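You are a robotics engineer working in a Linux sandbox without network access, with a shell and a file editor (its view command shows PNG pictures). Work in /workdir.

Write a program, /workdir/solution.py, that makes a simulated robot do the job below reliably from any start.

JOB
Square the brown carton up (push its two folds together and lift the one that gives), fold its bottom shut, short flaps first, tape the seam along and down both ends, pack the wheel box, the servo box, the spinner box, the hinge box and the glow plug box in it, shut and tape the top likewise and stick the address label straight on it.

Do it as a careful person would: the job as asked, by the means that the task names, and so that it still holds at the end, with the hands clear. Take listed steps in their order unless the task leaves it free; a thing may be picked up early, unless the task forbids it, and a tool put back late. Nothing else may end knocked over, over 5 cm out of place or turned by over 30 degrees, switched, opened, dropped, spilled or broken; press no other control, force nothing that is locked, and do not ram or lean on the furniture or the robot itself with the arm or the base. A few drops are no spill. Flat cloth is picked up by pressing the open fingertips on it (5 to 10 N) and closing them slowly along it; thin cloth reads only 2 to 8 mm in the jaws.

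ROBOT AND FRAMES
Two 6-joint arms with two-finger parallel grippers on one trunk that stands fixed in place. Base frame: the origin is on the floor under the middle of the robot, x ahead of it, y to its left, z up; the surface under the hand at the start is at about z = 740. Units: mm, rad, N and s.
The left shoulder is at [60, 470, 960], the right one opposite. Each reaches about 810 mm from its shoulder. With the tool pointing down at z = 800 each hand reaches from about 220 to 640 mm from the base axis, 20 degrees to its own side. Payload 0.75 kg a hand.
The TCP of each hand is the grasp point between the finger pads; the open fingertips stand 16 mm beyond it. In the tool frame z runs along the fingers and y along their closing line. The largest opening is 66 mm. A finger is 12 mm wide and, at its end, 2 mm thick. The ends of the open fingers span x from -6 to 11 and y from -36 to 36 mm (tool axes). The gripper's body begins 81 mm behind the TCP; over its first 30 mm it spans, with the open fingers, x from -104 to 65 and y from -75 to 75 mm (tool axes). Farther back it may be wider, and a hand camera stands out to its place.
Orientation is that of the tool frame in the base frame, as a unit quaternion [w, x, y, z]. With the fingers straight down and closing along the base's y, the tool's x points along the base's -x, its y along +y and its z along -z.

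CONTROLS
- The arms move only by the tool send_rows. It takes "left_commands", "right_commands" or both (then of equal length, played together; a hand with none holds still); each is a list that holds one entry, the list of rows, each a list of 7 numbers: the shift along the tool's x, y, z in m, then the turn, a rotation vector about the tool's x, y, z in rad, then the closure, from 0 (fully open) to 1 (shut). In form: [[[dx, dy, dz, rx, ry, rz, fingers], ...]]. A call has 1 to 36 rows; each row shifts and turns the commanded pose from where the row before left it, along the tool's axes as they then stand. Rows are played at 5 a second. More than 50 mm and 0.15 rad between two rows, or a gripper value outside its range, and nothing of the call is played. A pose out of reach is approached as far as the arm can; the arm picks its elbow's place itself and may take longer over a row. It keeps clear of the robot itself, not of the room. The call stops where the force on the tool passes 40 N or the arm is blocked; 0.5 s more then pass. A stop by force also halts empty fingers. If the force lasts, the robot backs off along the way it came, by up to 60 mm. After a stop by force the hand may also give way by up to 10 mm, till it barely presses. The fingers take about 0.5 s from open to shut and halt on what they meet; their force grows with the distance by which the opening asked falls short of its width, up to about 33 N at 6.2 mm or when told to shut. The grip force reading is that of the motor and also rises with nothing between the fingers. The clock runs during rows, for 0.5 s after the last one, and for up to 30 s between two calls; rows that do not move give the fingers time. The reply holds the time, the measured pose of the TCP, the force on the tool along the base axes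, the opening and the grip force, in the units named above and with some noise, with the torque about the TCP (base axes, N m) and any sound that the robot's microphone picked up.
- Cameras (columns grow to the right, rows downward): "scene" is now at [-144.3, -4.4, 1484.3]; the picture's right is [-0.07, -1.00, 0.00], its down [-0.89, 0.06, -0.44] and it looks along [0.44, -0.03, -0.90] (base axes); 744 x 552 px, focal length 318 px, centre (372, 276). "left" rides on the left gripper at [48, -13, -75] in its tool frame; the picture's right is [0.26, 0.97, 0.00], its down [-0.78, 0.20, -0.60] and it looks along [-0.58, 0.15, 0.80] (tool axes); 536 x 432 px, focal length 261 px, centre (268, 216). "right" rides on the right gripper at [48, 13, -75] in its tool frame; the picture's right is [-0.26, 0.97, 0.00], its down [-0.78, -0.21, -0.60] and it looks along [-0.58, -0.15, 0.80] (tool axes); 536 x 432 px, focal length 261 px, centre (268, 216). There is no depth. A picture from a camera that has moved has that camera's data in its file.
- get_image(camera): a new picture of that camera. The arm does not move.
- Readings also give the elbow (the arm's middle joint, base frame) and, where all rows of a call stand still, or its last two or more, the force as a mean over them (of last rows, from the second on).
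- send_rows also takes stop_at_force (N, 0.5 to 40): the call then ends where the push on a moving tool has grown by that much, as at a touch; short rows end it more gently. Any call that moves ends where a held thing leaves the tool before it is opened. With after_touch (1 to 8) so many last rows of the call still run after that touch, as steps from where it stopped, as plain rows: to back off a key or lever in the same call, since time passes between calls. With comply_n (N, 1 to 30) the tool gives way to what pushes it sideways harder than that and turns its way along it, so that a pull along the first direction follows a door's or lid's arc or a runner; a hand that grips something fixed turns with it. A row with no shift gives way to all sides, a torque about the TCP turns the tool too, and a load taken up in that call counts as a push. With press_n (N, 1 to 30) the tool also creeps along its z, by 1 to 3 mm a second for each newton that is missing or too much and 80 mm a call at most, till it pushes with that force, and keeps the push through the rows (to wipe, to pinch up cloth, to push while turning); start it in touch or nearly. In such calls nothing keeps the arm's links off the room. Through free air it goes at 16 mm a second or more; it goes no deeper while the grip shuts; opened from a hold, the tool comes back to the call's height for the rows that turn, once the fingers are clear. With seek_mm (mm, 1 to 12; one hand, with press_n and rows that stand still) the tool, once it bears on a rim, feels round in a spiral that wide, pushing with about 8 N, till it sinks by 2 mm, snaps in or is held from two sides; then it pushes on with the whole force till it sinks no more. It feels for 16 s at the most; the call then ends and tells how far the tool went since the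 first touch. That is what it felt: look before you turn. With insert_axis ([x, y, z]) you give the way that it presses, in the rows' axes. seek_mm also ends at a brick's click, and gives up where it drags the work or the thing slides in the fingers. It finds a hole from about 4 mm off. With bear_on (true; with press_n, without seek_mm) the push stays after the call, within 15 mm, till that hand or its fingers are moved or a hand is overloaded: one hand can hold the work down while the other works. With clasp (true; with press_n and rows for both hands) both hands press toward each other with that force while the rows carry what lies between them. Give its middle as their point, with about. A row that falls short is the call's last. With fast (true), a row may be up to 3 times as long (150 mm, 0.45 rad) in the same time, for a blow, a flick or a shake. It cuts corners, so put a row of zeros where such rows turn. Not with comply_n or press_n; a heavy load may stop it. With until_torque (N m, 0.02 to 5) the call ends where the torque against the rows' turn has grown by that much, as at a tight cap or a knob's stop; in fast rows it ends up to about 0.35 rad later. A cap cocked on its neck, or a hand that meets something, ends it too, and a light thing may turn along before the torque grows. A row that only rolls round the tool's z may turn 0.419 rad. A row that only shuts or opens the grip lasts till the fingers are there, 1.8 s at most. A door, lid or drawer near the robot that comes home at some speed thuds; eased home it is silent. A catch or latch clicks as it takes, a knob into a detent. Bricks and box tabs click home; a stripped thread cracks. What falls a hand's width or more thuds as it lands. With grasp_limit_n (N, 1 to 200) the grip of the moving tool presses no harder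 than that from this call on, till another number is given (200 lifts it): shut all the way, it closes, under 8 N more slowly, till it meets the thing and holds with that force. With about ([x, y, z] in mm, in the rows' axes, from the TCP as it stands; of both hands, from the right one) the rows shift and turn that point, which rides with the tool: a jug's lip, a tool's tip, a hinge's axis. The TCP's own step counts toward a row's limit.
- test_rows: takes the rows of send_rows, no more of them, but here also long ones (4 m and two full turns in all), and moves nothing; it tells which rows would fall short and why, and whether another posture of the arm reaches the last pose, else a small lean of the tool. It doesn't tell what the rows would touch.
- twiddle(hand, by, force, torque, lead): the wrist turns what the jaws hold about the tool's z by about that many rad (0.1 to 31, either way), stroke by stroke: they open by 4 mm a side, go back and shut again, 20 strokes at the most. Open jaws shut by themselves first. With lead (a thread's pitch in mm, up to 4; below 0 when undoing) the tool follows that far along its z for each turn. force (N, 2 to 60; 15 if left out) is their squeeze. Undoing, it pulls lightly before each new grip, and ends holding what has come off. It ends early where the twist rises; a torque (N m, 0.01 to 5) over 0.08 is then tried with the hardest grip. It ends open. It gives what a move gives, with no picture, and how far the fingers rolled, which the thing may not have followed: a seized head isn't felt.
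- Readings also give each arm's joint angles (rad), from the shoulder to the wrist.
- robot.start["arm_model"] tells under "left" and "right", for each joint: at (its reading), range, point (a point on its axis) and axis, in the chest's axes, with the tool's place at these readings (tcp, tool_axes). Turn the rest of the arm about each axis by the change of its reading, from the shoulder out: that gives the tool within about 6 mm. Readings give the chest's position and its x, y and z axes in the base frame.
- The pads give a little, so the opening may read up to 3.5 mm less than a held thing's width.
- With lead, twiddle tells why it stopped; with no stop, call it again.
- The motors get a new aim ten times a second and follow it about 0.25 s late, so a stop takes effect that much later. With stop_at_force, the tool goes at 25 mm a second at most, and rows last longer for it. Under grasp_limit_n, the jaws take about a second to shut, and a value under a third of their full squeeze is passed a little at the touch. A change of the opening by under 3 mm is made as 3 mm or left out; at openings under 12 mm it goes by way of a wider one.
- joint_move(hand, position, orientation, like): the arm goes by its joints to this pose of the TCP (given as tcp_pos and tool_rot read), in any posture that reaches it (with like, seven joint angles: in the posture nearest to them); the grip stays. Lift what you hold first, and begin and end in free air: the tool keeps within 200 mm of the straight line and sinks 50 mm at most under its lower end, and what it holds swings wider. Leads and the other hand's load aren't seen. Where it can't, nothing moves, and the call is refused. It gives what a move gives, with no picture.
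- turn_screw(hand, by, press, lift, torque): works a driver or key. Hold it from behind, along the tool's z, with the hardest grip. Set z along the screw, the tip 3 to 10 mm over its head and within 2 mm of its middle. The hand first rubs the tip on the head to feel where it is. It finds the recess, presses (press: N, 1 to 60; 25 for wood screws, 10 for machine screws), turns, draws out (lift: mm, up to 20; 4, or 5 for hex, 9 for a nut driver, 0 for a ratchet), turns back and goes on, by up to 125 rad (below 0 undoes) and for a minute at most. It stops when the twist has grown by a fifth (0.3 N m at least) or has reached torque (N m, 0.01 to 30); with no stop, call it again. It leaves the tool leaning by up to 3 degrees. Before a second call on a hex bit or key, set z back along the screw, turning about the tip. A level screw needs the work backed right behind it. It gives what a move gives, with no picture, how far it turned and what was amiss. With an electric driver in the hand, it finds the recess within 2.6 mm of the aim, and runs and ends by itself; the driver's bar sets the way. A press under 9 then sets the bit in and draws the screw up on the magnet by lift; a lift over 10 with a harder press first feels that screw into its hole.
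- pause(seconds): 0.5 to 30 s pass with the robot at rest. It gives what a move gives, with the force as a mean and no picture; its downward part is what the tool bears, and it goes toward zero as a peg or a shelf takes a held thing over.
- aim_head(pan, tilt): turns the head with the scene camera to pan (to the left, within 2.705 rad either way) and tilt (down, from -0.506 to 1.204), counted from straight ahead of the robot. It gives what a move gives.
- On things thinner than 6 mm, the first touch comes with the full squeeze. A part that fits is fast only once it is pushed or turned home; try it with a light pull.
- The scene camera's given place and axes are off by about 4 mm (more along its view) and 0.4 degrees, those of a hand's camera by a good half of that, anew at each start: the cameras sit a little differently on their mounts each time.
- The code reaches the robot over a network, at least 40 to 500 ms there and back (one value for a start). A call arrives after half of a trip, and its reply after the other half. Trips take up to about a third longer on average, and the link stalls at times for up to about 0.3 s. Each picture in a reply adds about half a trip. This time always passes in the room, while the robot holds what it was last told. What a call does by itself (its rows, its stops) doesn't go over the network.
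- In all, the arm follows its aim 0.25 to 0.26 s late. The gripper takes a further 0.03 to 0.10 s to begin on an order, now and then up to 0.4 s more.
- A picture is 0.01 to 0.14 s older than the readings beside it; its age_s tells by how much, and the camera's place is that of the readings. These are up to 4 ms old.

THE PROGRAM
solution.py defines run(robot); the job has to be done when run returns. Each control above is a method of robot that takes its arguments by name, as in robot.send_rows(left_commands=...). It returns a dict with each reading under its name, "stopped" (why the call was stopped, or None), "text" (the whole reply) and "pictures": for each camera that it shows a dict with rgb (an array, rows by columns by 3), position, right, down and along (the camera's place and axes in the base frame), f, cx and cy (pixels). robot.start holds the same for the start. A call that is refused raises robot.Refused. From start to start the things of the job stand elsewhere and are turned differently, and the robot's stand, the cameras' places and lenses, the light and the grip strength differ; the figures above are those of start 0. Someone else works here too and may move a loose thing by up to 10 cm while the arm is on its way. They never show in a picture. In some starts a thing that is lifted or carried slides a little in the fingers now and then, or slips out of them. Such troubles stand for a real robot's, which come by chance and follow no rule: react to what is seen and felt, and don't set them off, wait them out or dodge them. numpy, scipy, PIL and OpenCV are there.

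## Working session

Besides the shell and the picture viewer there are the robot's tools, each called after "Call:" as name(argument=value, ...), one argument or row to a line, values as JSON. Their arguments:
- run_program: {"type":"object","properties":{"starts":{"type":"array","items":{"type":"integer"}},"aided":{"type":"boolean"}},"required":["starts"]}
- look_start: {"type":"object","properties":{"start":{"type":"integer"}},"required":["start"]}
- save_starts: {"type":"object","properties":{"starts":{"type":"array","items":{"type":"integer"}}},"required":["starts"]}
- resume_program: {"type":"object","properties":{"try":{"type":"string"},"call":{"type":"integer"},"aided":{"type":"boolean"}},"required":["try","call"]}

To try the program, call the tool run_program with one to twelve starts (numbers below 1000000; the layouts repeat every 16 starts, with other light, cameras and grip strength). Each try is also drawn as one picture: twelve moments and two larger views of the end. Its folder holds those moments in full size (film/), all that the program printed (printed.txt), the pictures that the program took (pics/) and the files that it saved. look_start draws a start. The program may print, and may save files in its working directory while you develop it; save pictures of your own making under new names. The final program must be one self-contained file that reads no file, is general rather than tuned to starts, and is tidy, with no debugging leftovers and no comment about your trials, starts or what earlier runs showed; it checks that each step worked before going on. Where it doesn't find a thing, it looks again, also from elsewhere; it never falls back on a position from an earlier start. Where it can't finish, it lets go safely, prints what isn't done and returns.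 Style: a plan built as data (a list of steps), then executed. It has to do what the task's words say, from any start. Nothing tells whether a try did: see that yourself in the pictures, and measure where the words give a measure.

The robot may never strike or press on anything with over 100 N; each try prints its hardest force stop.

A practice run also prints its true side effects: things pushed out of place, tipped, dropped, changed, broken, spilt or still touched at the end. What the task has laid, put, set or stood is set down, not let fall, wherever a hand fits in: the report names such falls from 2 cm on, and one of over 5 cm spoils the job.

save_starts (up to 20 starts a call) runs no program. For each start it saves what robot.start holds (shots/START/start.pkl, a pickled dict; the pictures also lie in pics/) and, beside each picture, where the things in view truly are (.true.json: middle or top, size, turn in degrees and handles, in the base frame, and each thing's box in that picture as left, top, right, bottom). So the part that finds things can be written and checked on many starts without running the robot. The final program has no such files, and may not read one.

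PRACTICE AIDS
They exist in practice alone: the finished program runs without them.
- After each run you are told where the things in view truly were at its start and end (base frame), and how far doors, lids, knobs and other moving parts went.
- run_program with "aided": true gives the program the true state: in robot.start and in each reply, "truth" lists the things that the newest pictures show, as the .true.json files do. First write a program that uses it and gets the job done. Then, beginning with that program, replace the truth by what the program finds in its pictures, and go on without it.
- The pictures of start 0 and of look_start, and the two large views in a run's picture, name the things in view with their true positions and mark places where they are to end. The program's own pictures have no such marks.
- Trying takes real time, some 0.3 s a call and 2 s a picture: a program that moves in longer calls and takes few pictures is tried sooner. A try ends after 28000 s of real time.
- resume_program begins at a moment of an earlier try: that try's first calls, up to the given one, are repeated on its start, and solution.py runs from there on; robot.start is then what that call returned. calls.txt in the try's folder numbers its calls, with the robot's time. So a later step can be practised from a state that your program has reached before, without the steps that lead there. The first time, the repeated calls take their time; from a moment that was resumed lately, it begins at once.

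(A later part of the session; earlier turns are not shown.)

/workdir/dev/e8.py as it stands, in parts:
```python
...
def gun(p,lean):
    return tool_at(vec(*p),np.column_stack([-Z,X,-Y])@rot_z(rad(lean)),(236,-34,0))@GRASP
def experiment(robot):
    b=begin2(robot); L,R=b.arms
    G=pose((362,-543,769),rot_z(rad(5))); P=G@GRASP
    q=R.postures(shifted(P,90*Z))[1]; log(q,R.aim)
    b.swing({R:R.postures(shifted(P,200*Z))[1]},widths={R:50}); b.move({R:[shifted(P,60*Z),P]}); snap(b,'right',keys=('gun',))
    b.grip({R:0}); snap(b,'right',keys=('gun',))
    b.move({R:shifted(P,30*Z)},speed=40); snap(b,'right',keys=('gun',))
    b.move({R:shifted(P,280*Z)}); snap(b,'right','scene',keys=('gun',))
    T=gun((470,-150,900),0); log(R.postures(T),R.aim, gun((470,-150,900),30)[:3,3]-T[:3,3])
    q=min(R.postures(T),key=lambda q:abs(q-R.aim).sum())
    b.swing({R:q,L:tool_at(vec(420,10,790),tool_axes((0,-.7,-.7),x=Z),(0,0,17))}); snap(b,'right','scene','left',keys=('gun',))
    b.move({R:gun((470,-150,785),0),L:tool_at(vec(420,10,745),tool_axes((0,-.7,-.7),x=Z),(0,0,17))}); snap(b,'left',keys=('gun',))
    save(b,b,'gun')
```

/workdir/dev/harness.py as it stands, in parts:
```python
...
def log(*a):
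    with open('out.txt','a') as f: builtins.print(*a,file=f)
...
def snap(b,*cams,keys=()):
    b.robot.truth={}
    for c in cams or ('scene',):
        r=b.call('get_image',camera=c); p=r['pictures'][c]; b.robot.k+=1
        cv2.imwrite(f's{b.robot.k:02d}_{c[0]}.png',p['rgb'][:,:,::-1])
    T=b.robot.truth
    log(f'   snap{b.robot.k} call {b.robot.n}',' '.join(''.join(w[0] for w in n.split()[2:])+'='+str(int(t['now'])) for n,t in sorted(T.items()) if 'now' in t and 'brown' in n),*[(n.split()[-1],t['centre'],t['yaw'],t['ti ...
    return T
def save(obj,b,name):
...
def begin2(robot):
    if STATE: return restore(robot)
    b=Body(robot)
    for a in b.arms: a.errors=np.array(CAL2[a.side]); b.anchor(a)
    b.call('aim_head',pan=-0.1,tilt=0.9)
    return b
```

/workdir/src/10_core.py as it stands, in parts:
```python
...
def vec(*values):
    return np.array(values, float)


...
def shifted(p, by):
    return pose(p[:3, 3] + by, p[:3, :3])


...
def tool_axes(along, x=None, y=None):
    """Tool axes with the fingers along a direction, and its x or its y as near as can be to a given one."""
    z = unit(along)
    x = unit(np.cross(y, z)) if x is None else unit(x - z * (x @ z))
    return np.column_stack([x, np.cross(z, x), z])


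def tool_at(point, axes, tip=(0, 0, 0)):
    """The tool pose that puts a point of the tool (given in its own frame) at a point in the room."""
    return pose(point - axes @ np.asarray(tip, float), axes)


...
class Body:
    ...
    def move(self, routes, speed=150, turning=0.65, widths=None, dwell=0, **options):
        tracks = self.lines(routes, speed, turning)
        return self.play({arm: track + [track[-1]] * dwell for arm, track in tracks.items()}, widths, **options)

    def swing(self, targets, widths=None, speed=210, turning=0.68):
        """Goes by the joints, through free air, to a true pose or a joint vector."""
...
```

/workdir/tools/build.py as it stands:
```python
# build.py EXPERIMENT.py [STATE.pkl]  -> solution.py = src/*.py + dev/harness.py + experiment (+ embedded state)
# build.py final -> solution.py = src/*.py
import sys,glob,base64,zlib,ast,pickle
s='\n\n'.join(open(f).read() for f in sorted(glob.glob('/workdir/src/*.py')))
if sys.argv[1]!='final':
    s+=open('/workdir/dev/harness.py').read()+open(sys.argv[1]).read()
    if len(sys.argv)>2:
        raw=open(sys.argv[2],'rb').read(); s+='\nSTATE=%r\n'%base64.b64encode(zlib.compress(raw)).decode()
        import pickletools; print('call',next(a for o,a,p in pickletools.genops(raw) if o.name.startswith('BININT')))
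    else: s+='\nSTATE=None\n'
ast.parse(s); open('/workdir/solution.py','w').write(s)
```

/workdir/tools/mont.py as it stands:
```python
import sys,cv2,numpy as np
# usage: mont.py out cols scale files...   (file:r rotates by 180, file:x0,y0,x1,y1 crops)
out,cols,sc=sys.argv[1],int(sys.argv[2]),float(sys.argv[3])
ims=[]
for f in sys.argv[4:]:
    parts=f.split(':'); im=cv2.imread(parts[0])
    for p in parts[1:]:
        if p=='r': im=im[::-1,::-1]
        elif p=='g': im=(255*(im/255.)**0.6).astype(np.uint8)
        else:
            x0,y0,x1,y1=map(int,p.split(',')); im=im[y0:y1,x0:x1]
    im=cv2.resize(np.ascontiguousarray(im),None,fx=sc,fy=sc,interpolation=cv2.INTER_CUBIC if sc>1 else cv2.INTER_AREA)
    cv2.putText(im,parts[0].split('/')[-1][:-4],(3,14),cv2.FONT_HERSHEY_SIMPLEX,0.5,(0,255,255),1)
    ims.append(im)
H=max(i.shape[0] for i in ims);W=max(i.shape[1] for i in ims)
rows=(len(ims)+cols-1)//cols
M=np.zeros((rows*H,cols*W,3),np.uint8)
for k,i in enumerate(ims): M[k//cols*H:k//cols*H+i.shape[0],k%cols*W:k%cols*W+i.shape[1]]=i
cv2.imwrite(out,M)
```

View /workdir/v/a.png

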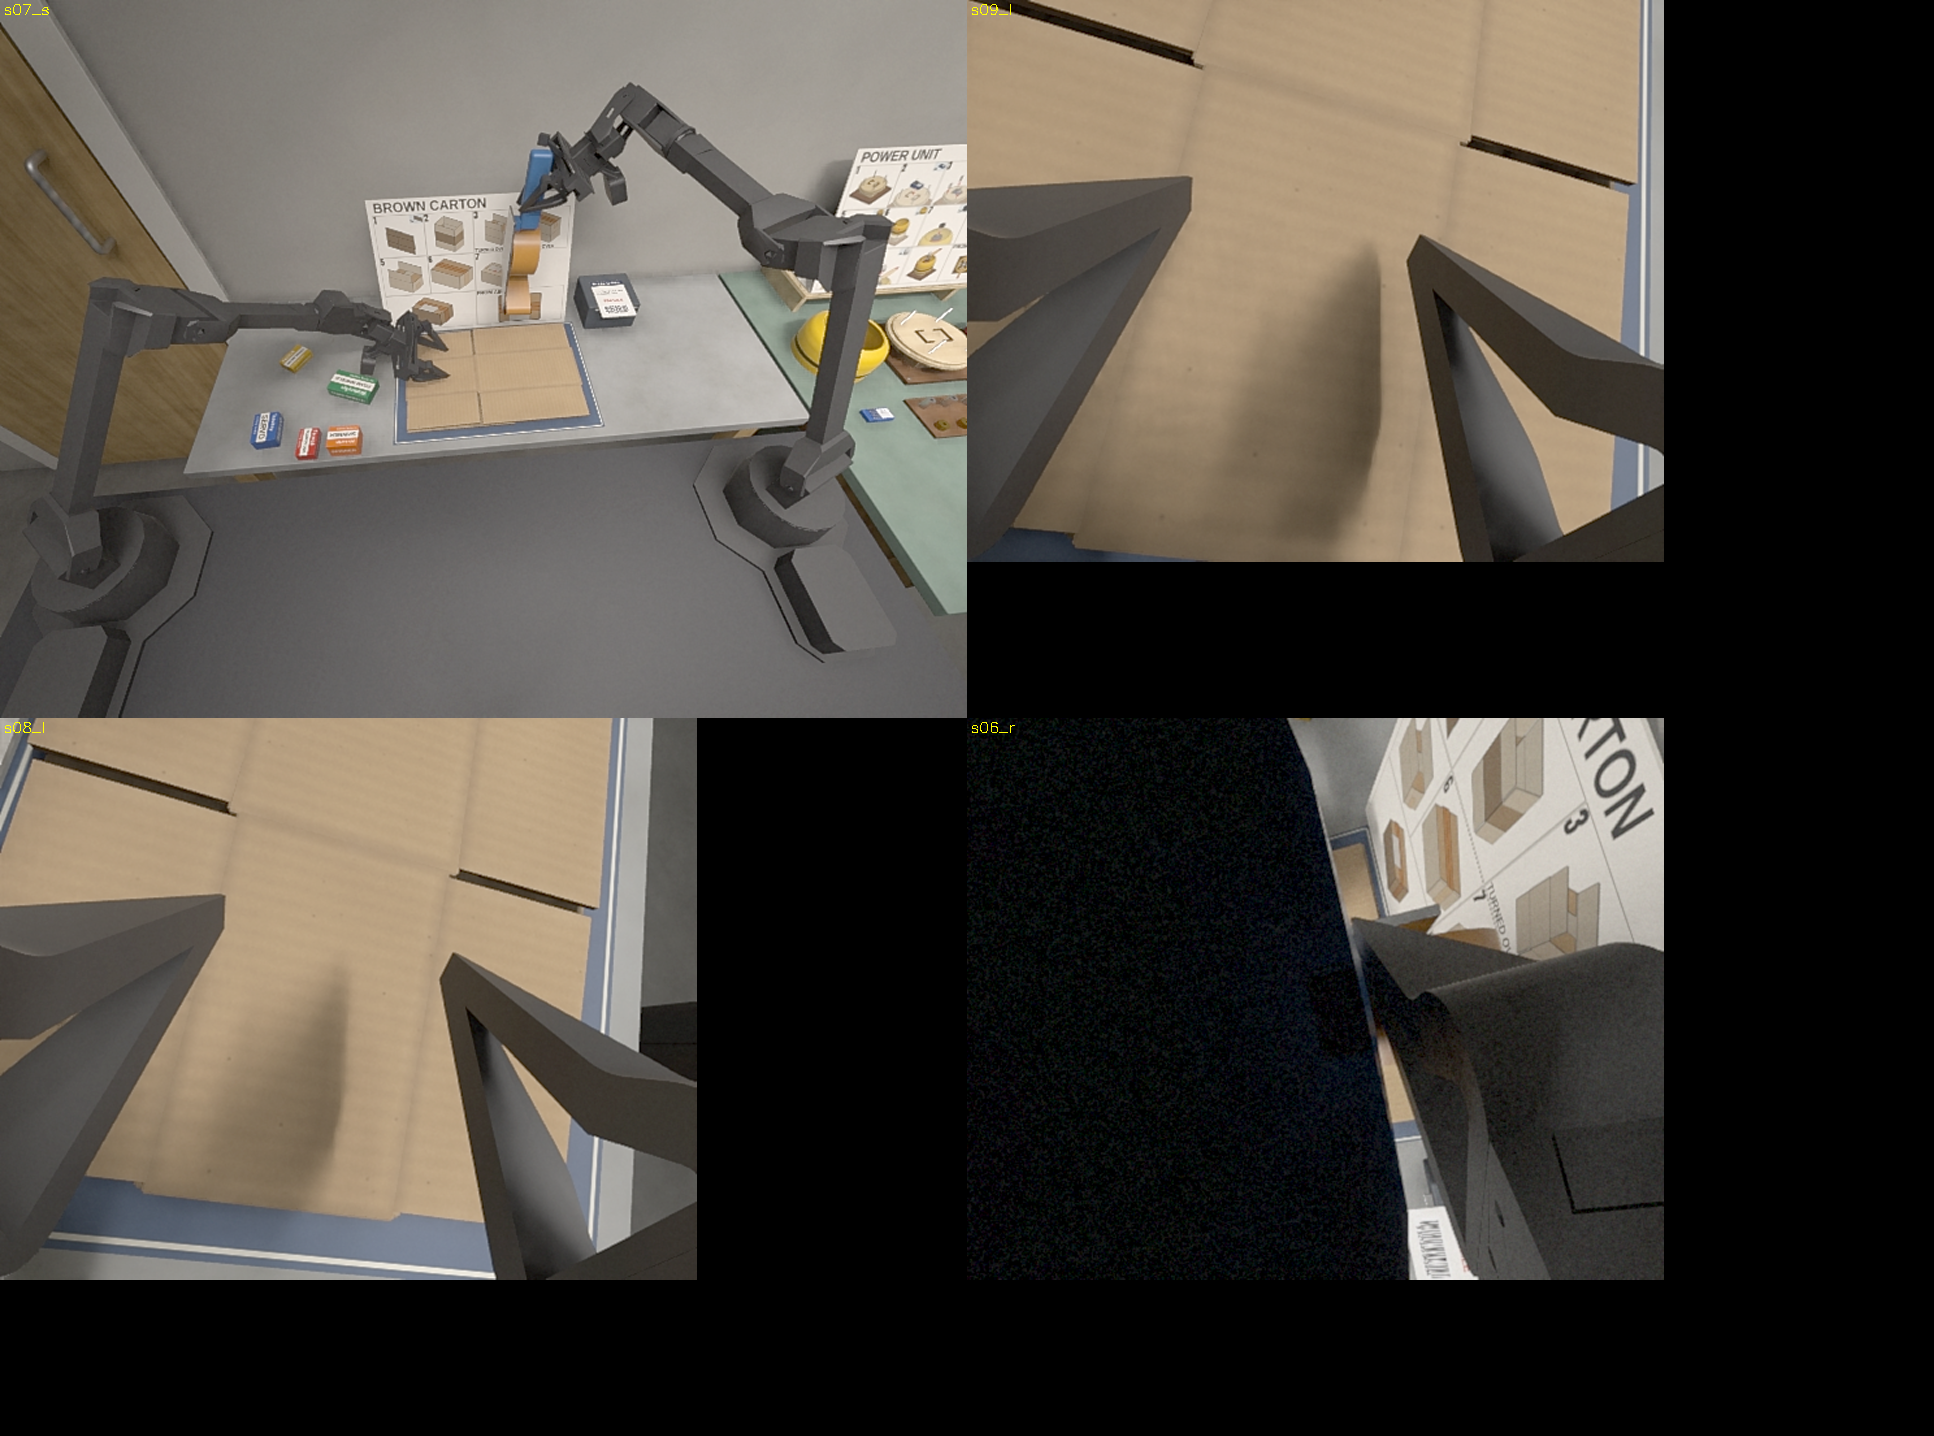

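```bash
cd /workdir && python3 - <<'E'
s=open('dev/e8.py').read()
s=s[:s.index('def experiment')]+'''def experiment(robot):
    b=begin2(robot); L,R=b.arms
    def S(*c):
        T=snap(b,*c,keys=('gun',))
        for n,t in T.items():
            if 'tape' in n and 'gun' not in n: log('     ',t)
        return T
    A=tool_axes(-Z,x=Y)
    b.move({L:shifted(L.goal,60*Z)},widths={L:0})
    b.swing({L:tool_at(vec(400,20,800),A,(0,0,17))})
    b.move({L:tool_at(vec(400,20,745),A,(0,0,17)),R:gun((480,-150,785),0)},speed=60); T=S('left'); log(T.get('tape gun'))
    for z in (775,768,762,756):
        b.move({R:gun((480,-150,z),0)},speed=30); S('left')
    save(b,b,'press')
    for x in (470,450,420,390):
        b.move({R:gun((x,-150,758),0)},speed=40); S('left')
    save(b,b,'drag')
    S('scene')
'''
open('dev/e9.py','w').write(s)
E
python3 tools/build.py dev/e9.py runs/021_start2/state_gun.pkl
```

```text
call 19
```

Call:
resume_program(
  try="021_start2",
  call=19,
  aided=true,
)

```text
start 2: the program ran to its end; ended at 52 s after 21 calls; force stops 0; side effects: sc carton left is still touched; sc gun is still touched; picture: runs/022_start2/film.png
truly, at the start (base frame, mm): brown carton middle [420.0, -10.0, 742.0], turned -90.0 degrees; wheel box middle [407.0, 209.0, 753.0], turned 68.0 degrees; brown carton inside top [375.0, -10.0, 818.0], turned -90.0 degrees; servo box middle [318.0, 365.0, 755.0], turned -176.0 degrees; spinner box middle [278.0, 212.0, 760.0], turned 89.0 degrees; hinge box middle [498.0, 342.0, 750.0], turned -34.0 degrees; glow plug box middle [283.0, 283.0, 751.0], turned 179.0 degrees; address label middle [555.0, -375.0, 815.0], turned -90.0 degrees; brown carton front bottom flap middle [331.0, -10.0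, 742.0], turned to 0.0 degrees (shut 90.0, open 0.0); brown carton left bottom flap middle [335.0, 25.0, 748.0], turned to 0.0 degrees (shut 90.0, open 0.0); brown carton back bottom flap middle [331.0, -160.0, 751.0], turned to 0.0 degrees (shut 90.0, open 0.0); brown carton left wall middle [420.0, 25.0, 748.0], turned to 2.0 degrees (shut 90.0, open 0.0); brown carton back wall middle [420.0, -160.0, 751.0], turned to 178.0 degrees (shut 90.0, open 0.0); brown carton left top flap middle [505.0, 25.0, 748.0], turned to 0.0 degrees (shut 90.0, open 0.0); brown carton front top flap middle [509.0, -10.0, 742.0], turned to 0.0 degrees (shut 90.0, open 0.0); brown carton back top flap middle [509.0, -160.0, 751.0], turned to 0.0 degrees (shut 90.0, open 0.0)
truly, at the end (base frame, mm): wheel box middle [406.0, 208.0, 753.0], turned 68.0 degrees; brown carton inside top [376.0, -11.0, 818.0], turned -90.0 degrees; servo box middle [318.0, 365.0, 755.0], turned -176.0 degrees; spinner box middle [278.0, 212.0, 760.0], turned 89.0 degrees; glow plug box middle [283.0, 283.0, 751.0], turned 179.0 degrees; address label middle [555.0, -375.0, 815.0], turned -90.0 degrees; brown carton left wall middle [420.0, 24.0, 748.0], turned to 2.0 degrees (shut 90.0, open 0.0); brown carton left bottom flap middle [336.0, 25.0, 748.0], turned to 0.0 degrees (shut 90.0, open 0.0); brown carton front bottom flap middle [332.0, -11.0, 742.0], turned to 0.1 degrees (shut 90.0, open 0.0); blue tape gun middle [440.0, -147.0, 906.0], turned 103.0 degrees; brown carton left top flap middle [505.0, 24.0, 748.0], turned to 0.0 degrees (shut 90.0, open 0.0); brown carton front top flap middle [509.0, -11.0, 742.0], turned to 0.1 degrees (shut 90.0, open 0.0); brown carton back wall middle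 [420.0, -161.0, 751.0], turned to 178.0 degrees (shut 90.0, open 0.0); brown carton back bottom flap middle [331.0, -160.0, 751.0], turned to 0.0 degrees (shut 90.0, open 0.0); brown carton back top flap middle [509.0, -161.0, 751.0], turned to 0.4 degrees (shut 90.0, open 0.0); carton leaflet middle [627.0, -65.0, 885.0], turned -90.0 degrees
truly, parts that move: brown carton front bottom flap turns from 90 (shut) to 0 (open) degrees: 0 at the start, 0 to 0.1 on the way, 0.1 at the end; brown carton left bottom flap turns from 90 (shut) to 0 (open) degrees: 0 at the start, 0 to 0 on the way, 0 at the end; brown carton back bottom flap turns from 90 (shut) to 0 (open) degrees: 0 at the start, 0 to 0 on the way, 0 at the end; brown carton left wall turns from 90 (shut) to 0 (open) degrees: 2 at the start, 2 to 2 on the way, 2 at the end; brown carton back wall turns from 90 (shut) to 0 (open) degrees: 178 at the start, 178 to 178 on the way, 178 at the end; brown carton left top flap turns from 90 (shut) to 0 (open) degrees: 0 at the start, 0 to 0 on the way, 0 at the end; brown carton front top flap turns from 90 (shut) to 0 (open) degrees: 0 at the start, 0 to 0.1 on the way, 0.1 at the end; brown carton back top flap turns from 90 (shut) to 0 (open) degrees: 0 at the start, 0 to 0.4 on the way, 0.4 at the end
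```

```bash
cd /workdir && D=$(tools/last) && cat $D/out.txt && python3 tools/mont.py v/a.png 3 1.1 $(for f in $D/s0[1-9]_l.png; do echo $f:g; done)
```

```text
 20    31s l goal [420.  22. 817.] err [-3.2  0.1 -4.9] 0.6 F [ 5.1 -4.8 -4.4] w 0.0 g 25.6 
 21    36s l goal [400.  20. 817.] err [-0.1 -0.7 -2.5] 0.3 F [-7.9 10.4  1. ] w 0.0 g 26.2 
 22    38s l goal [400.  20. 762.] err [-1.8  1.5  3.2] 0.6 F [-3.2  5.   8.1] w 0.0 g 25.7 
 22    38s r goal [ 514. -143.  993.] err [-1.  -2.  -9.2] 1.4 F [-10.5  -3.8  -5.8] w 21.6 g 33.1 
   snap1 call 23 bbf=0 bw=178 fbf=0 ftf=0 lbf=0 ltf=0 lw=2 ('gun', [528.0, -148.0, 914.0], 99.0, 95)
None
 24    40s r goal [ 514. -143.  983.] err [-1.  -2.  -7.1] 1.0 F [1.5 0.5 3.2] w 21.6 g 33.0 
   snap2 call 25 bbf=0 bw=178 fbf=0 ftf=0 lbf=0 ltf=0 lw=2 ('gun', [529.0, -147.0, 906.0], 99.0, 95)
 26    42s r goal [ 514. -143.  976.] err [ 0.3 -0.8 -0.7] 1.1 F [3.  0.9 6.3] w 21.6 g 32.8 
   snap3 call 27 bbf=0 bw=178 fbf=0 ftf=0 lbf=0 ltf=0 lw=2 ('gun', [530.0, -146.0, 906.0], 101.0, 95)
 28    43s r goal [ 514. -143.  970.] err [1.  0.9 4.7] 1.4 F [ 6.6  2.6 10.9] w 21.6 g 33.0 
   snap4 call 29 bbf=0 bw=178 fbf=0 ftf=0 lbf=0 ltf=0 lw=2 ('gun', [530.0, -145.0, 905.0], 104.0, 95)
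 30    44s r goal [ 514. -143.  964.] err [ 1.8  1.5 10.3] 1.8 F [ 5.4  1.8 13.2] w 21.6 g 32.6 
   snap5 call 31 bbf=0 bw=178 fbf=0 ftf=0 lbf=0 ltf=0 lw=2 ('gun', [531.0, -144.0, 905.0], 107.0, 94)
== saved press at call 31 t 44.3
 32    46s r goal [ 504. -143.  966.] err [0.8 1.4 8.6] 1.2 F [10.1  3.2  4.9] w 21.6 g 32.6 
   snap6 call 33 bbf=0 bw=178 fbf=0 ftf=0 lbf=0 ltf=0 lw=2 ('gun', [520.0, -145.0, 906.0], 105.0, 94)
 34    48s r goal [ 484. -143.  966.] err [1.1 1.5 8.8] 1.0 F [9.8 2.5 4.4] w 21.6 g 32.6 
   snap7 call 35 bbf=0 bw=178 fbf=0 ftf=0 lbf=0 ltf=0 lw=2 ('gun', [500.0, -145.0, 906.0], 101.0, 94)
 36    50s r goal [ 454. -143.  966.] err [ 1.5 -0.2  9. ] 1.2 F [8.8 2.2 5.4] w 21.6 g 32.7 
   snap8 call 37 bbf=0 btf=0 bw=178 fbf=0 ftf=0 lbf=0 ltf=0 lw=2 ('gun', [471.0, -147.0, 906.0], 98.0, 94)
 38    52s r goal [ 424. -143.  966.] err [1.2 0.4 8.8] 0.8 F [7.7 3.1 4.7] w 21.6 g 33.0 
   snap9 call 39 bbf=0 btf=0 bw=178 fbf=0 ftf=0 lbf=0 ltf=0 lw=2 ('gun', [441.0, -147.0, 906.0], 104.0, 93)
== saved drag at call 39 t 51.5
   snap10 call 40 bbf=0 btf=0 bw=178 fbf=0 ftf=0 lbf=0 ltf=0 lw=2 ('gun', [441.0, -147.0, 906.0], 103.0, 93)
```

View /workdir/v/a.png

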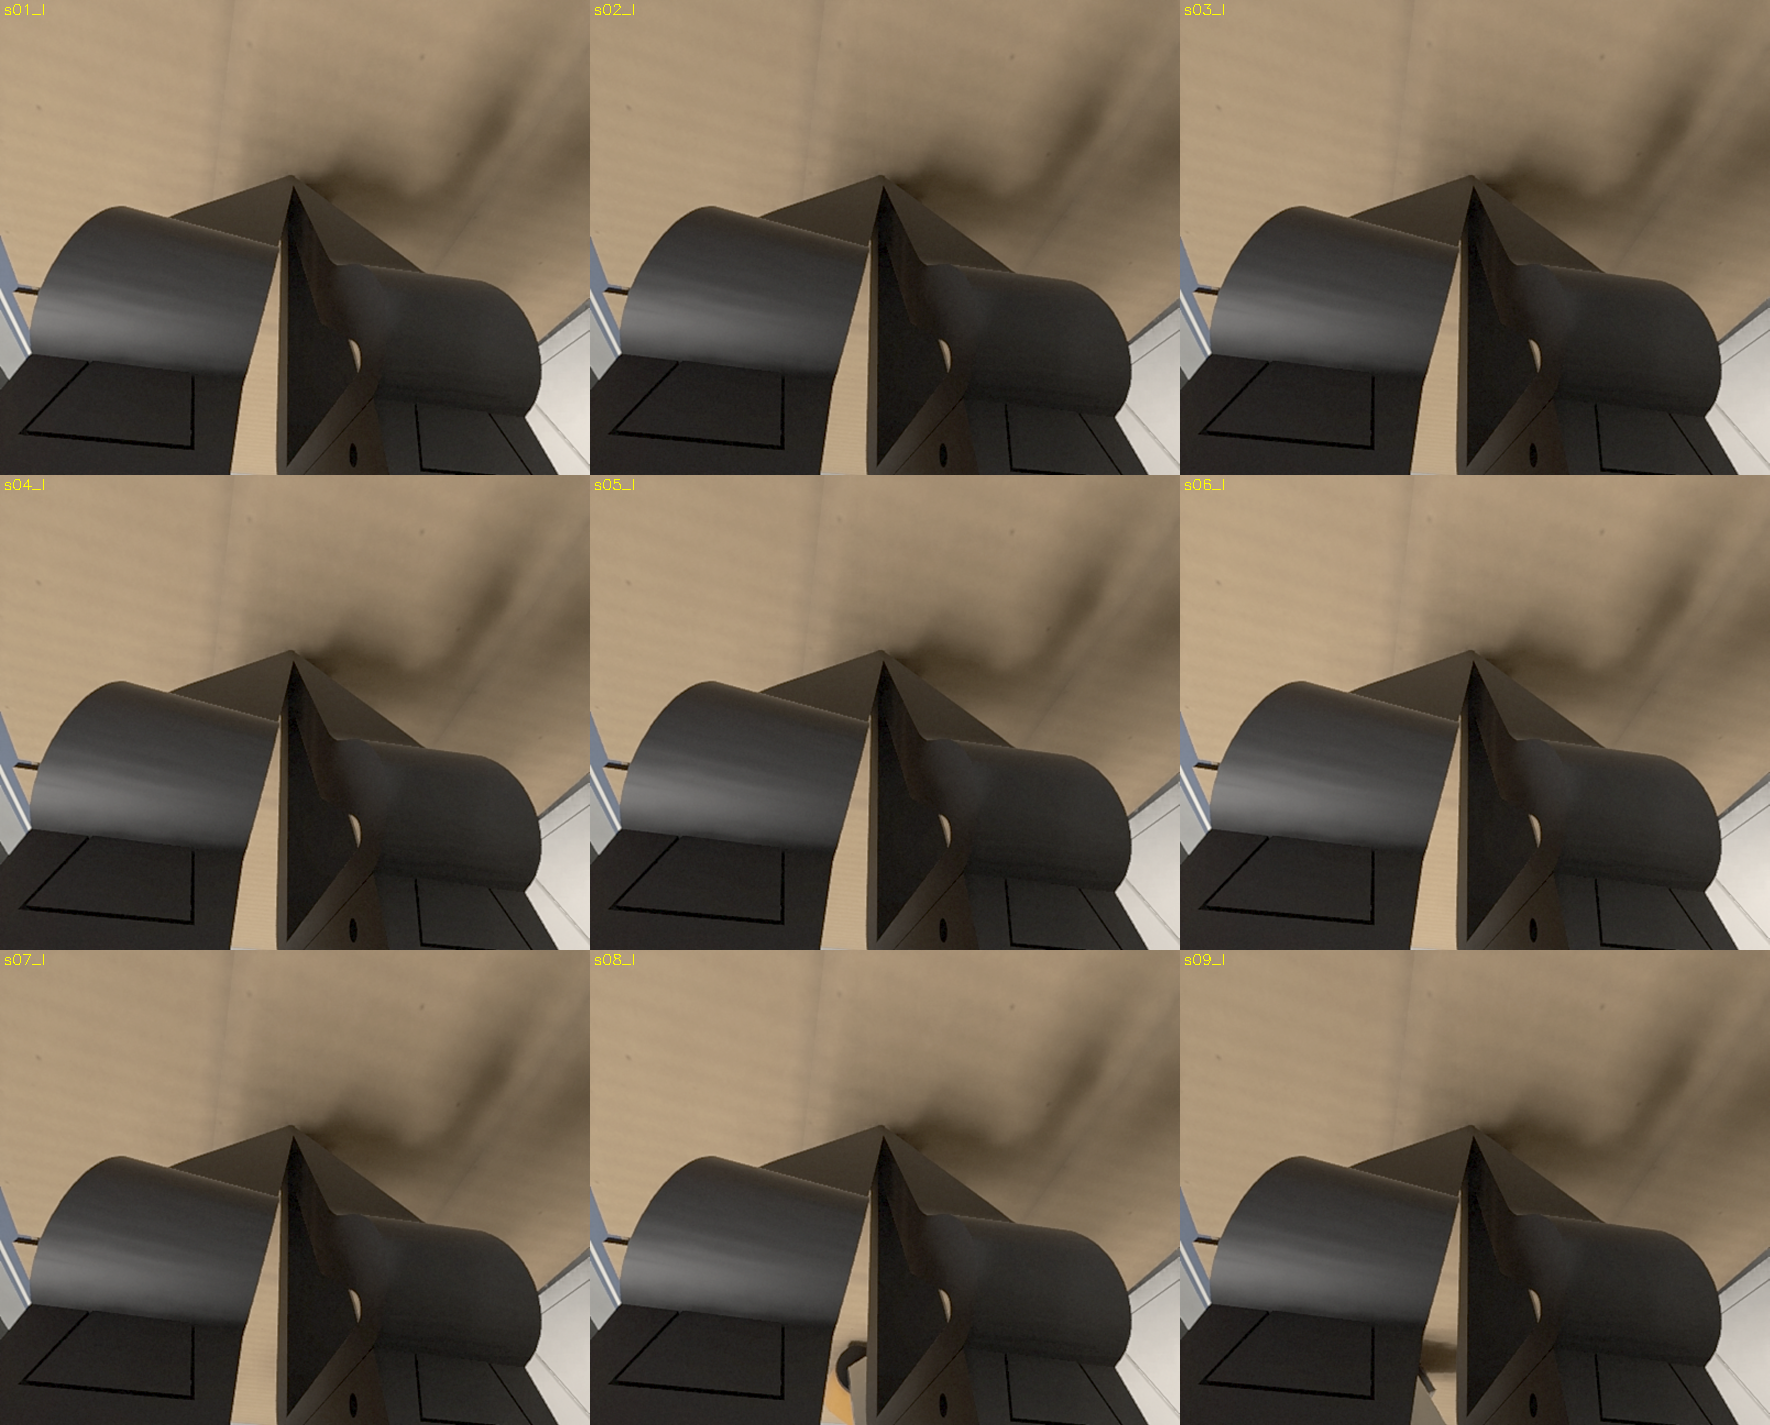

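```bash
cd /workdir && D=$(tools/last) && python3 tools/mont.py v/a.png 1 4 $D/s10_s.png:g:270,130,520,360; python3 - <<'E'
s=open('dev/e8.py').read()
s=s[:s.index('def experiment')]+'''def experiment(robot):
    b=begin2(robot); L,R=b.arms
    def S(*c):
        T=snap(b,*c,keys=('gun',))
        for n,t in T.items():
            if 'tape' in n and 'gun' not in n: log('     ',t)
        return T
    b.move({L:shifted(L.goal,80*Z)},widths={L:66})
    b.swing({L:tool_at(vec(410,-40,790),tool_axes((0,-1,-.25),x=Z),(0,0,17))}); S('left')
    for l in (15,30,40,50,60,70):
        b.move({R:gun((390,-150,760),l)},speed=60); S('left')
    b.move({R:gun((380,-150,800),70)},speed=60); S('left'); S('scene')
'''
open('dev/e9.py','w').write(s)
E
python3 tools/build.py dev/e9.py $D/state_drag.pkl
```

```text
call 39
```

View /workdir/v/a.png

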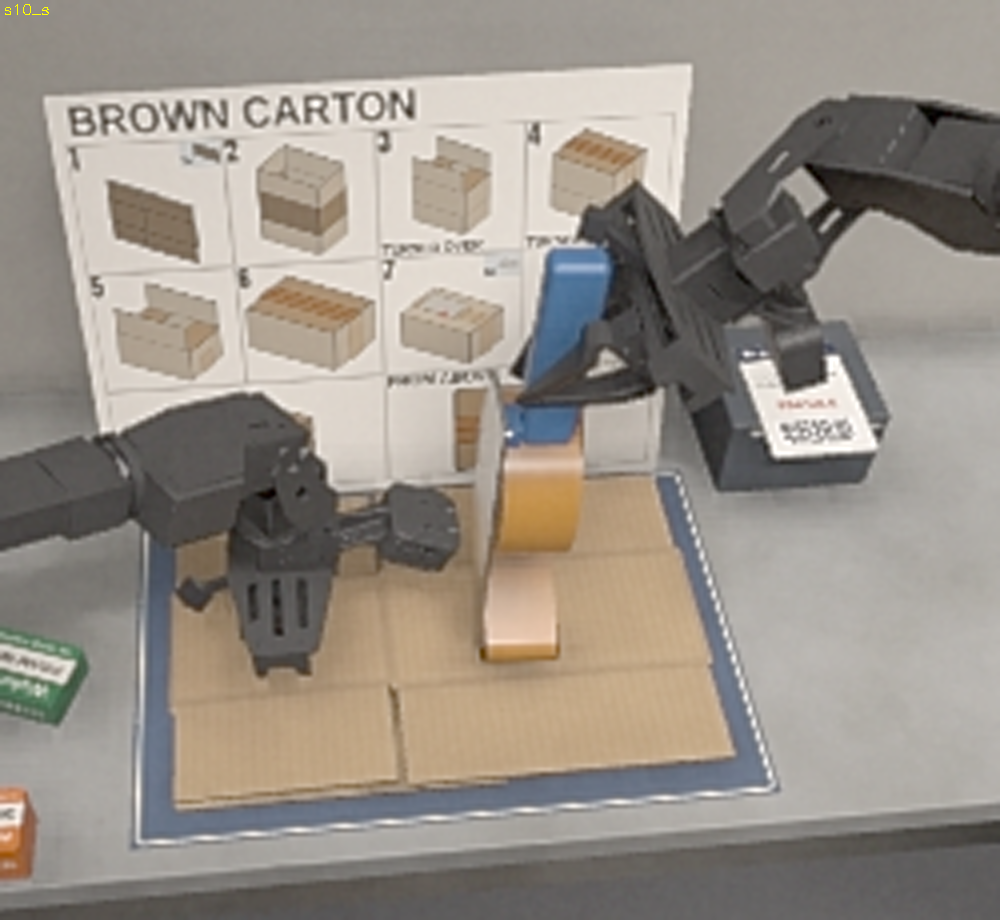

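Call:
resume_program(
  try="022_start2",
  call=39,
  aided=true,
)

```text
start 2: the program ran to its end; ended at 64 s after 7 calls; force stops 0; side effects: sc gun is still touched; sc carton left is still touched; picture: runs/023_start2/film.png
truly, at the start (base frame, mm): brown carton middle [420.0, -10.0, 742.0], turned -90.0 degrees; wheel box middle [407.0, 209.0, 753.0], turned 68.0 degrees; brown carton inside top [375.0, -10.0, 818.0], turned -90.0 degrees; servo box middle [318.0, 365.0, 755.0], turned -176.0 degrees; spinner box middle [278.0, 212.0, 760.0], turned 89.0 degrees; hinge box middle [498.0, 342.0, 750.0], turned -34.0 degrees; glow plug box middle [283.0, 283.0, 751.0], turned 179.0 degrees; address label middle [555.0, -375.0, 815.0], turned -90.0 degrees; brown carton front bottom flap middle [331.0, -10.0, 742.0], turned to 0.0 degrees (shut 90.0, open 0.0); brown carton left bottom flap middle [335.0, 25.0, 748.0], turned to 0.0 degrees (shut 90.0, open 0.0); brown carton back bottom flap middle [331.0, -160.0, 751.0], turned to 0.0 degrees (shut 90.0, open 0.0); brown carton left wall middle [420.0, 25.0, 748.0], turned to 2.0 degrees (shut 90.0, open 0.0); brown carton back wall middle [420.0, -160.0, 751.0], turned to 178.0 degrees (shut 90.0, open 0.0); brown carton left top flap middle [505.0, 25.0, 748.0], turned to 0.0 degrees (shut 90.0, open 0.0); brown carton front top flap middle [509.0, -10.0, 742.0], turned to 0.0 degrees (shut 90.0, open 0.0); brown carton back top flap middle [509.0, -160.0, 751.0], turned to 0.0 degrees (shut 90.0, open 0.0)
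truly, at the end (base frame, mm): wheel box middle [406.0, 208.0, 753.0], turned 68.0 degrees; brown carton inside top [364.0, -5.0, 818.0], turned -84.0 degrees; servo box middle [318.0, 365.0, 755.0], turned -176.0 degrees; spinner box middle [278.0, 212.0, 760.0], turned 89.0 degrees; hinge box middle [498.0, 342.0, 750.0], turned -34.0 degrees; glow plug box middle [283.0, 283.0, 751.0], turned 179.0 degrees; address label middle [555.0, -375.0, 815.0], turned -90.0 degrees; blue tape gun middle [363.0, -147.0, 912.0], turned 4.0 degrees; brown carton left wall middle [405.0, 35.0, 748.0], turned to 2.0 degrees (shut 90.0, open 0.0); brown carton front top flap middle [497.0, 8.0, 742.0], turned to 0.1 degrees (shut 90.0, open 0.0); brown carton left top flap middle [490.0, 43.0, 748.0], turned to 0.0 degrees (shut 90.0, open 0.0); brown carton back wall middle [423.0, -150.0, 751.0], turned to 178.0 degrees (shut 90.0, open 0.0); brown carton front bottom flap middle [320.0, -9.0, 742.0], turned to 0.1 degrees (shut 90.0, open 0.0); brown carton left bottom flap middle [321.0, 26.0, 748.0], turned to 0.0 degrees (shut 90.0, open 0.0); brown carton back top flap middle [512.0, -141.0, 751.0], turned to 0.4 degrees (shut 90.0, open 0.0); brown carton back bottom flap middle [335.0, -158.0, 751.0], turned to 0.0 degrees (shut 90.0, open 0.0)
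truly, parts that move: brown carton front bottom flap turns from 90 (shut) to 0 (open) degrees: 0 at the start, 0 to 0.1 on the way, 0.1 at the end; brown carton left bottom flap turns from 90 (shut) to 0 (open) degrees: 0 at the start, 0 to 0 on the way, 0 at the end; brown carton back bottom flap turns from 90 (shut) to 0 (open) degrees: 0 at the start, 0 to 0 on the way, 0 at the end; brown carton left wall turns from 90 (shut) to 0 (open) degrees: 2 at the start, 2 to 2 on the way, 2 at the end; brown carton back wall turns from 90 (shut) to 0 (open) degrees: 178 at the start, 178 to 178 on the way, 178 at the end; brown carton left top flap turns from 90 (shut) to 0 (open) degrees: 0 at the start, 0 to 0 on the way, 0 at the end; brown carton front top flap turns from 90 (shut) to 0 (open) degrees: 0 at the start, 0 to 0.1 on the way, 0.1 at the end; brown carton back top flap turns from 90 (shut) to 0 (open) degrees: 0 at the start, 0 to 0.4 on the way, 0.4 at the end
```

```bash
cd /workdir && D=$(tools/last) && cat $D/out.txt && python3 tools/mont.py v/a.png 3 1.1 $(for f in $D/s0[1-9]_*.png; do echo $f:g; done)
```

```text
 40    53s l goal [400.  20. 842.] err [-2.1 -0.5 -3.2] 0.5 F [ 0.  -0.3 -3.5] w 65.8 g 0.1 
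 41    59s l goal [410. -24. 794.] err [ 12.9 -12.8  45.1] 8.8 F [ 14.7 -13.6  25.2] w 65.8 g 0.1 
   snap1 call 42 bbf=0 btf=0 bw=178 fbf=0 ftf=0 lbf=0 ltf=0 lw=2 ('gun', [438.0, -147.0, 906.0], 106.0, 93)
 43    61s r goal [ 369. -143.  970.] err [0.3 1.9 7.3] 0.8 F [5.7 3.5 3.3] w 21.6 g 33.2 
   snap2 call 44 bbf=0 btf=0 bw=178 fbf=0 ftf=0 lbf=0 ltf=0 lw=2 ('gun', [401.0, -147.0, 914.0], 10.0, 93)
 45    64s r goal [ 315. -143.  957.] err [-0.5  1.7  6. ] 1.0 F [3.6 4.  2.3] w 21.6 g 32.9 
   snap3 call 46 bbf=0 btf=0 bw=178 fbf=0 ftf=0 lbf=0 ltf=0 lw=2 ('gun', [363.0, -147.0, 912.0], 4.0, 92)
Traceback (most recent call last):
  File "solution.py", line 396, in run
    try: experiment(Spy(robot))
         ~~~~~~~~~~^^^^^^^^^^^^
  File "solution.py", line 424, in experiment
    b.move({R:gun((390,-150,760),l)},speed=60); S('left')
    ~~~~~~^^^^^^^^^^^^^^^^^^^^^^^^^^^^^^^^^^^^
  File "solution.py", line 302, in move
    tracks = self.lines(routes, speed, turning)
  File "solution.py", line 298, in lines
    raise Trouble(f'the {arm.side} arm cannot reach {routes[arm][-1][:3, 3].round()}')
sol.Trouble: the right arm cannot reach [ 282. -143.  941.]
```

View /workdir/v/a.png

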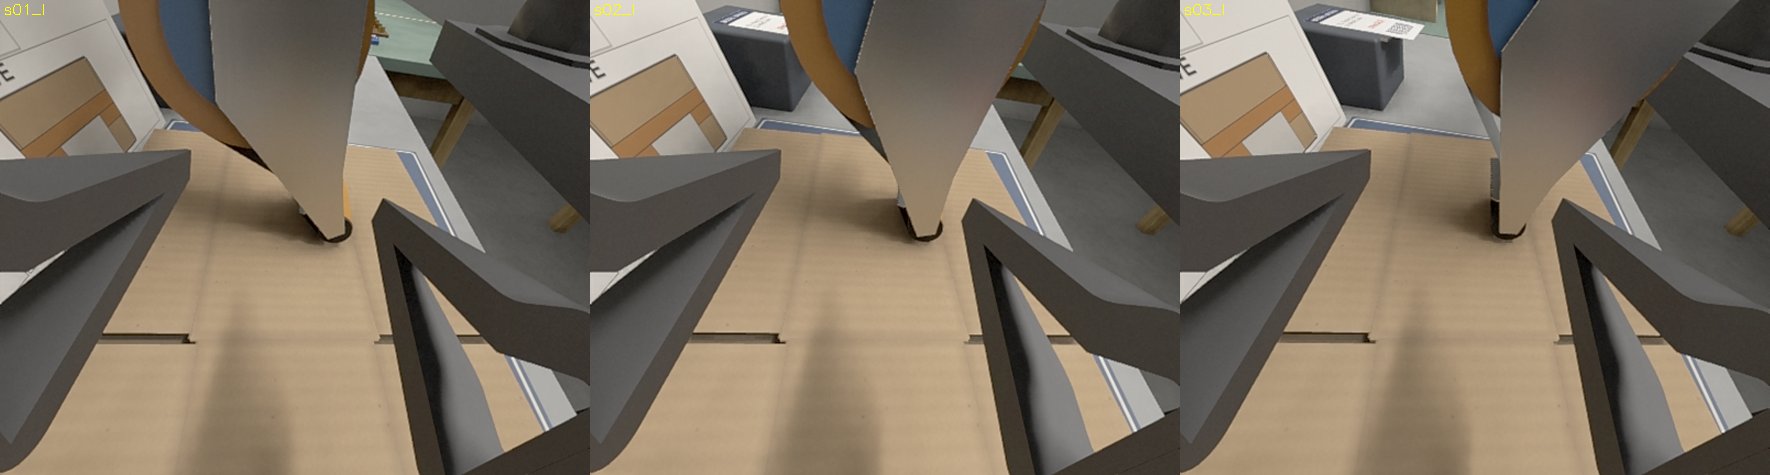

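```bash
cd /workdir && ls runs/019_start2 runs/020_start2; python3 tools/mont.py v/a.png 3 1.2 $(for f in runs/019_start2/s0*.png runs/020_start2/s0*.png; do echo $f:g; done)
```

```text
runs/019_start2:
calls.txt
film
film.png
out.txt
pics
printed.txt
s01_s.png
solution.py

runs/020_start2:
calls.txt
film
film.png
out.txt
pics
printed.txt
s01_s.png
s02_r.png
s03_r.png
s04_r.png
s05_r.png
solution.py
```

View /workdir/v/a.png

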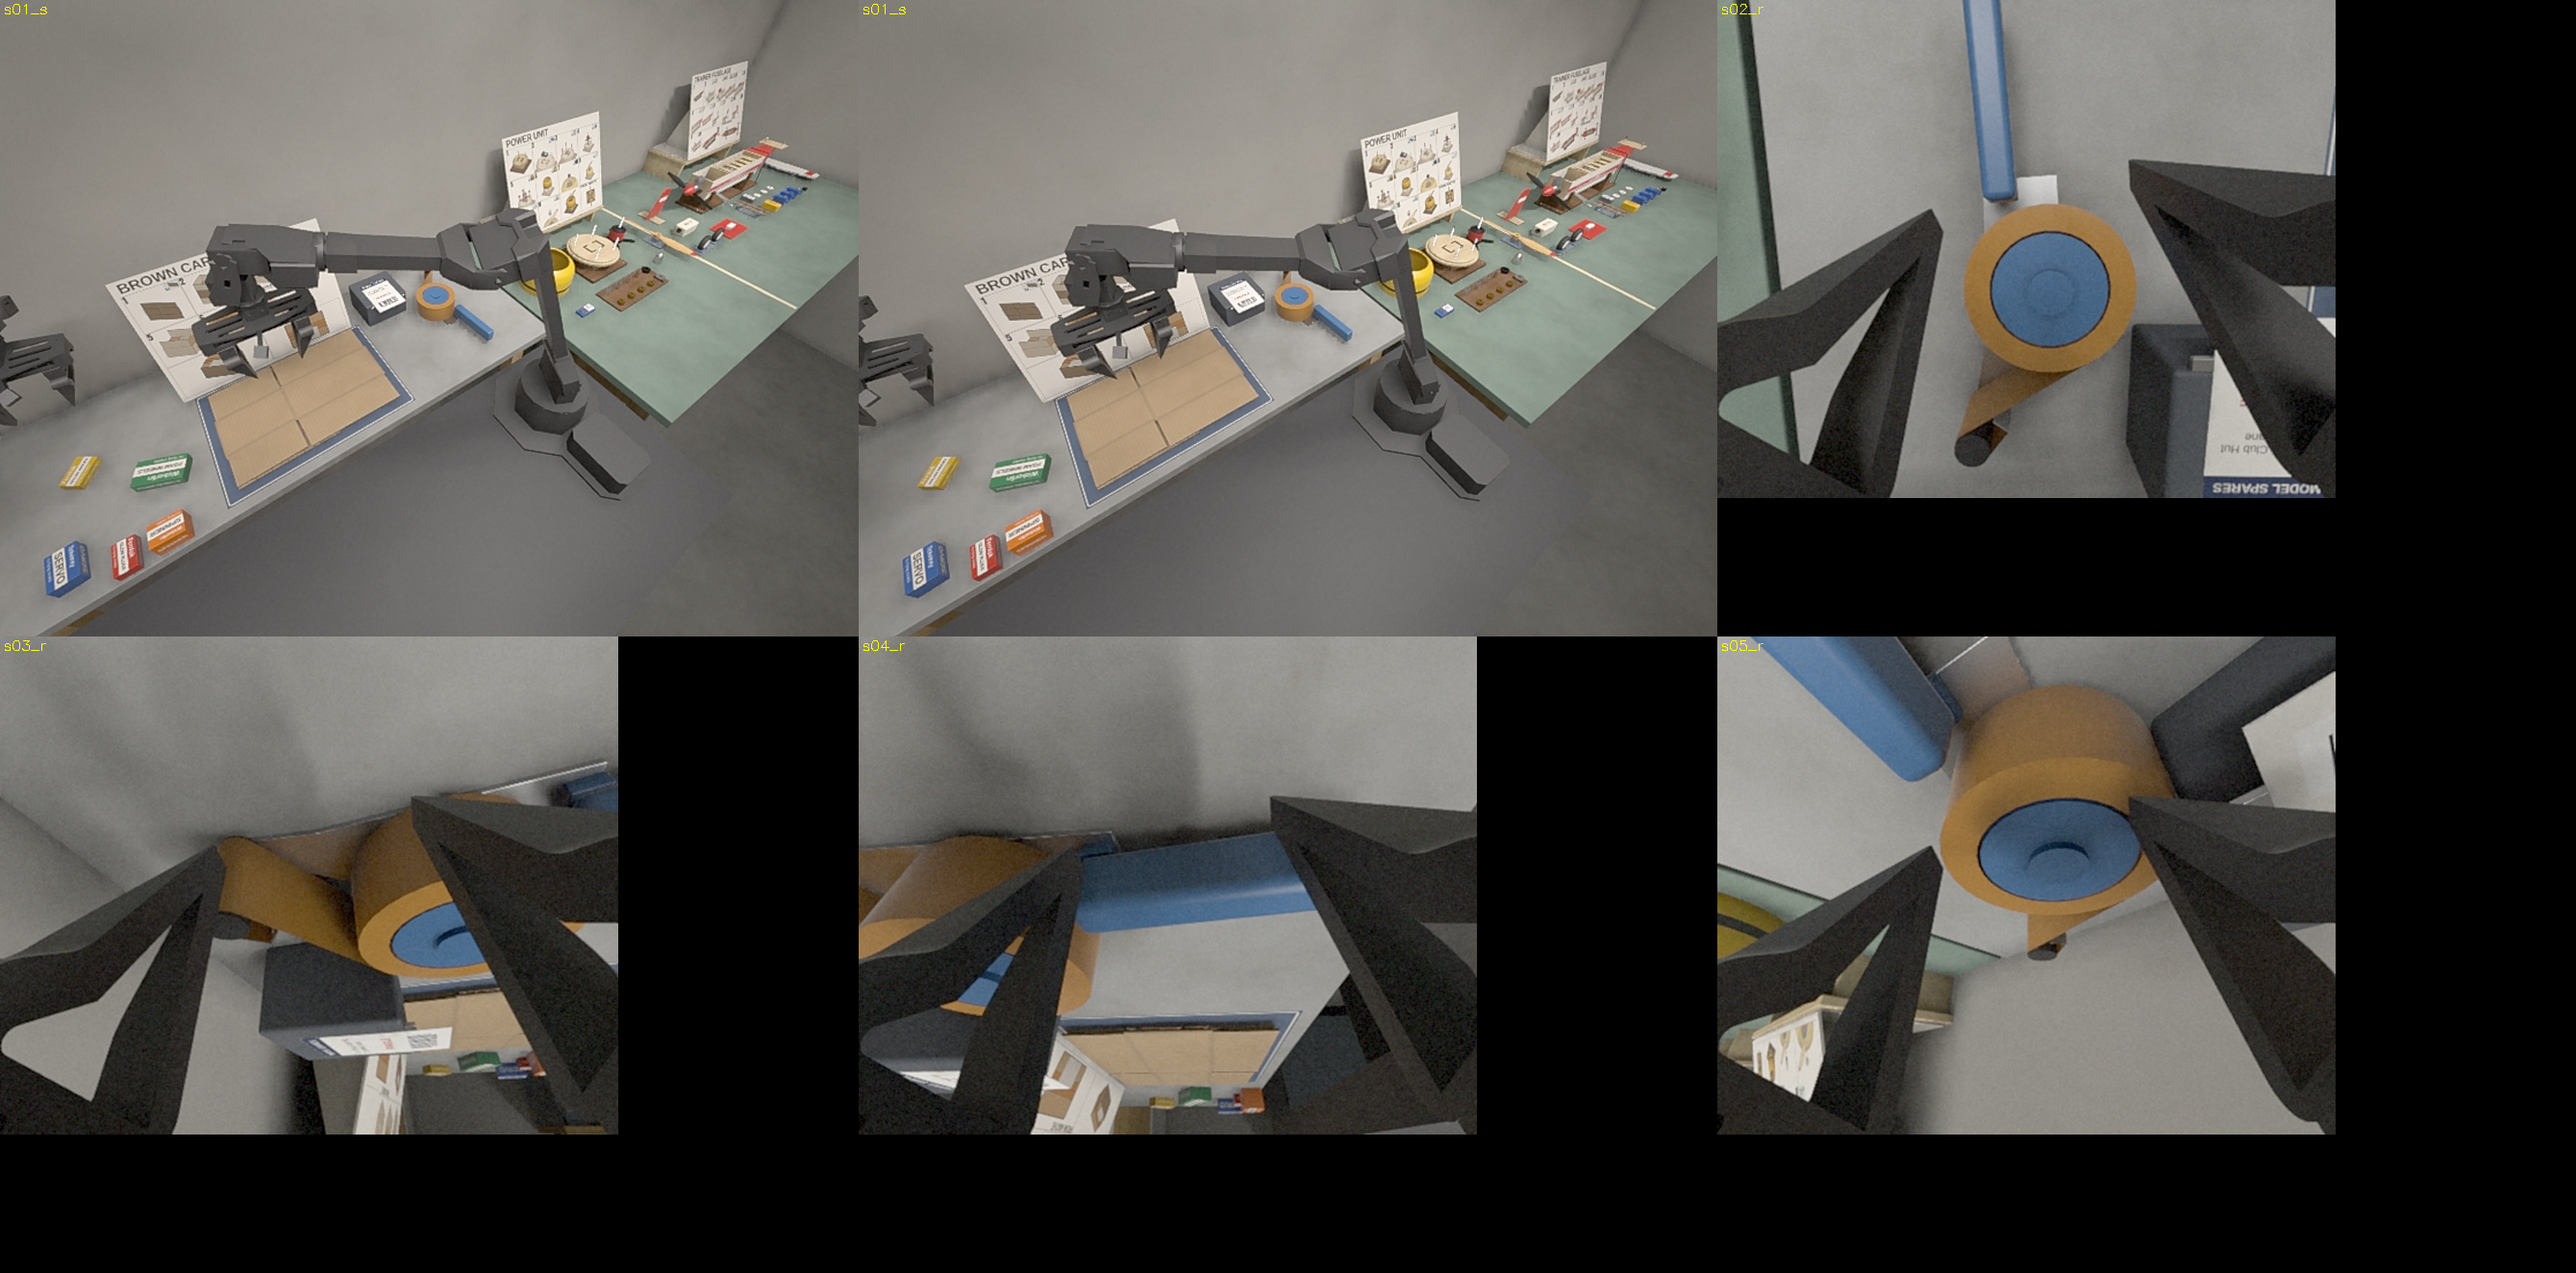

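```bash
cd /workdir && python3 tools/mont.py v/a.png 2 6 runs/020_start2/s02_r.png:g:180,300,320,420 runs/020_start2/s03_r.png:g:150,160,290,280 runs/023_start2/s01_l.png:g:230,120,370,240 runs/023_start2/s03_l.png:g:230,120,370,240
```

```text
(no output)
```

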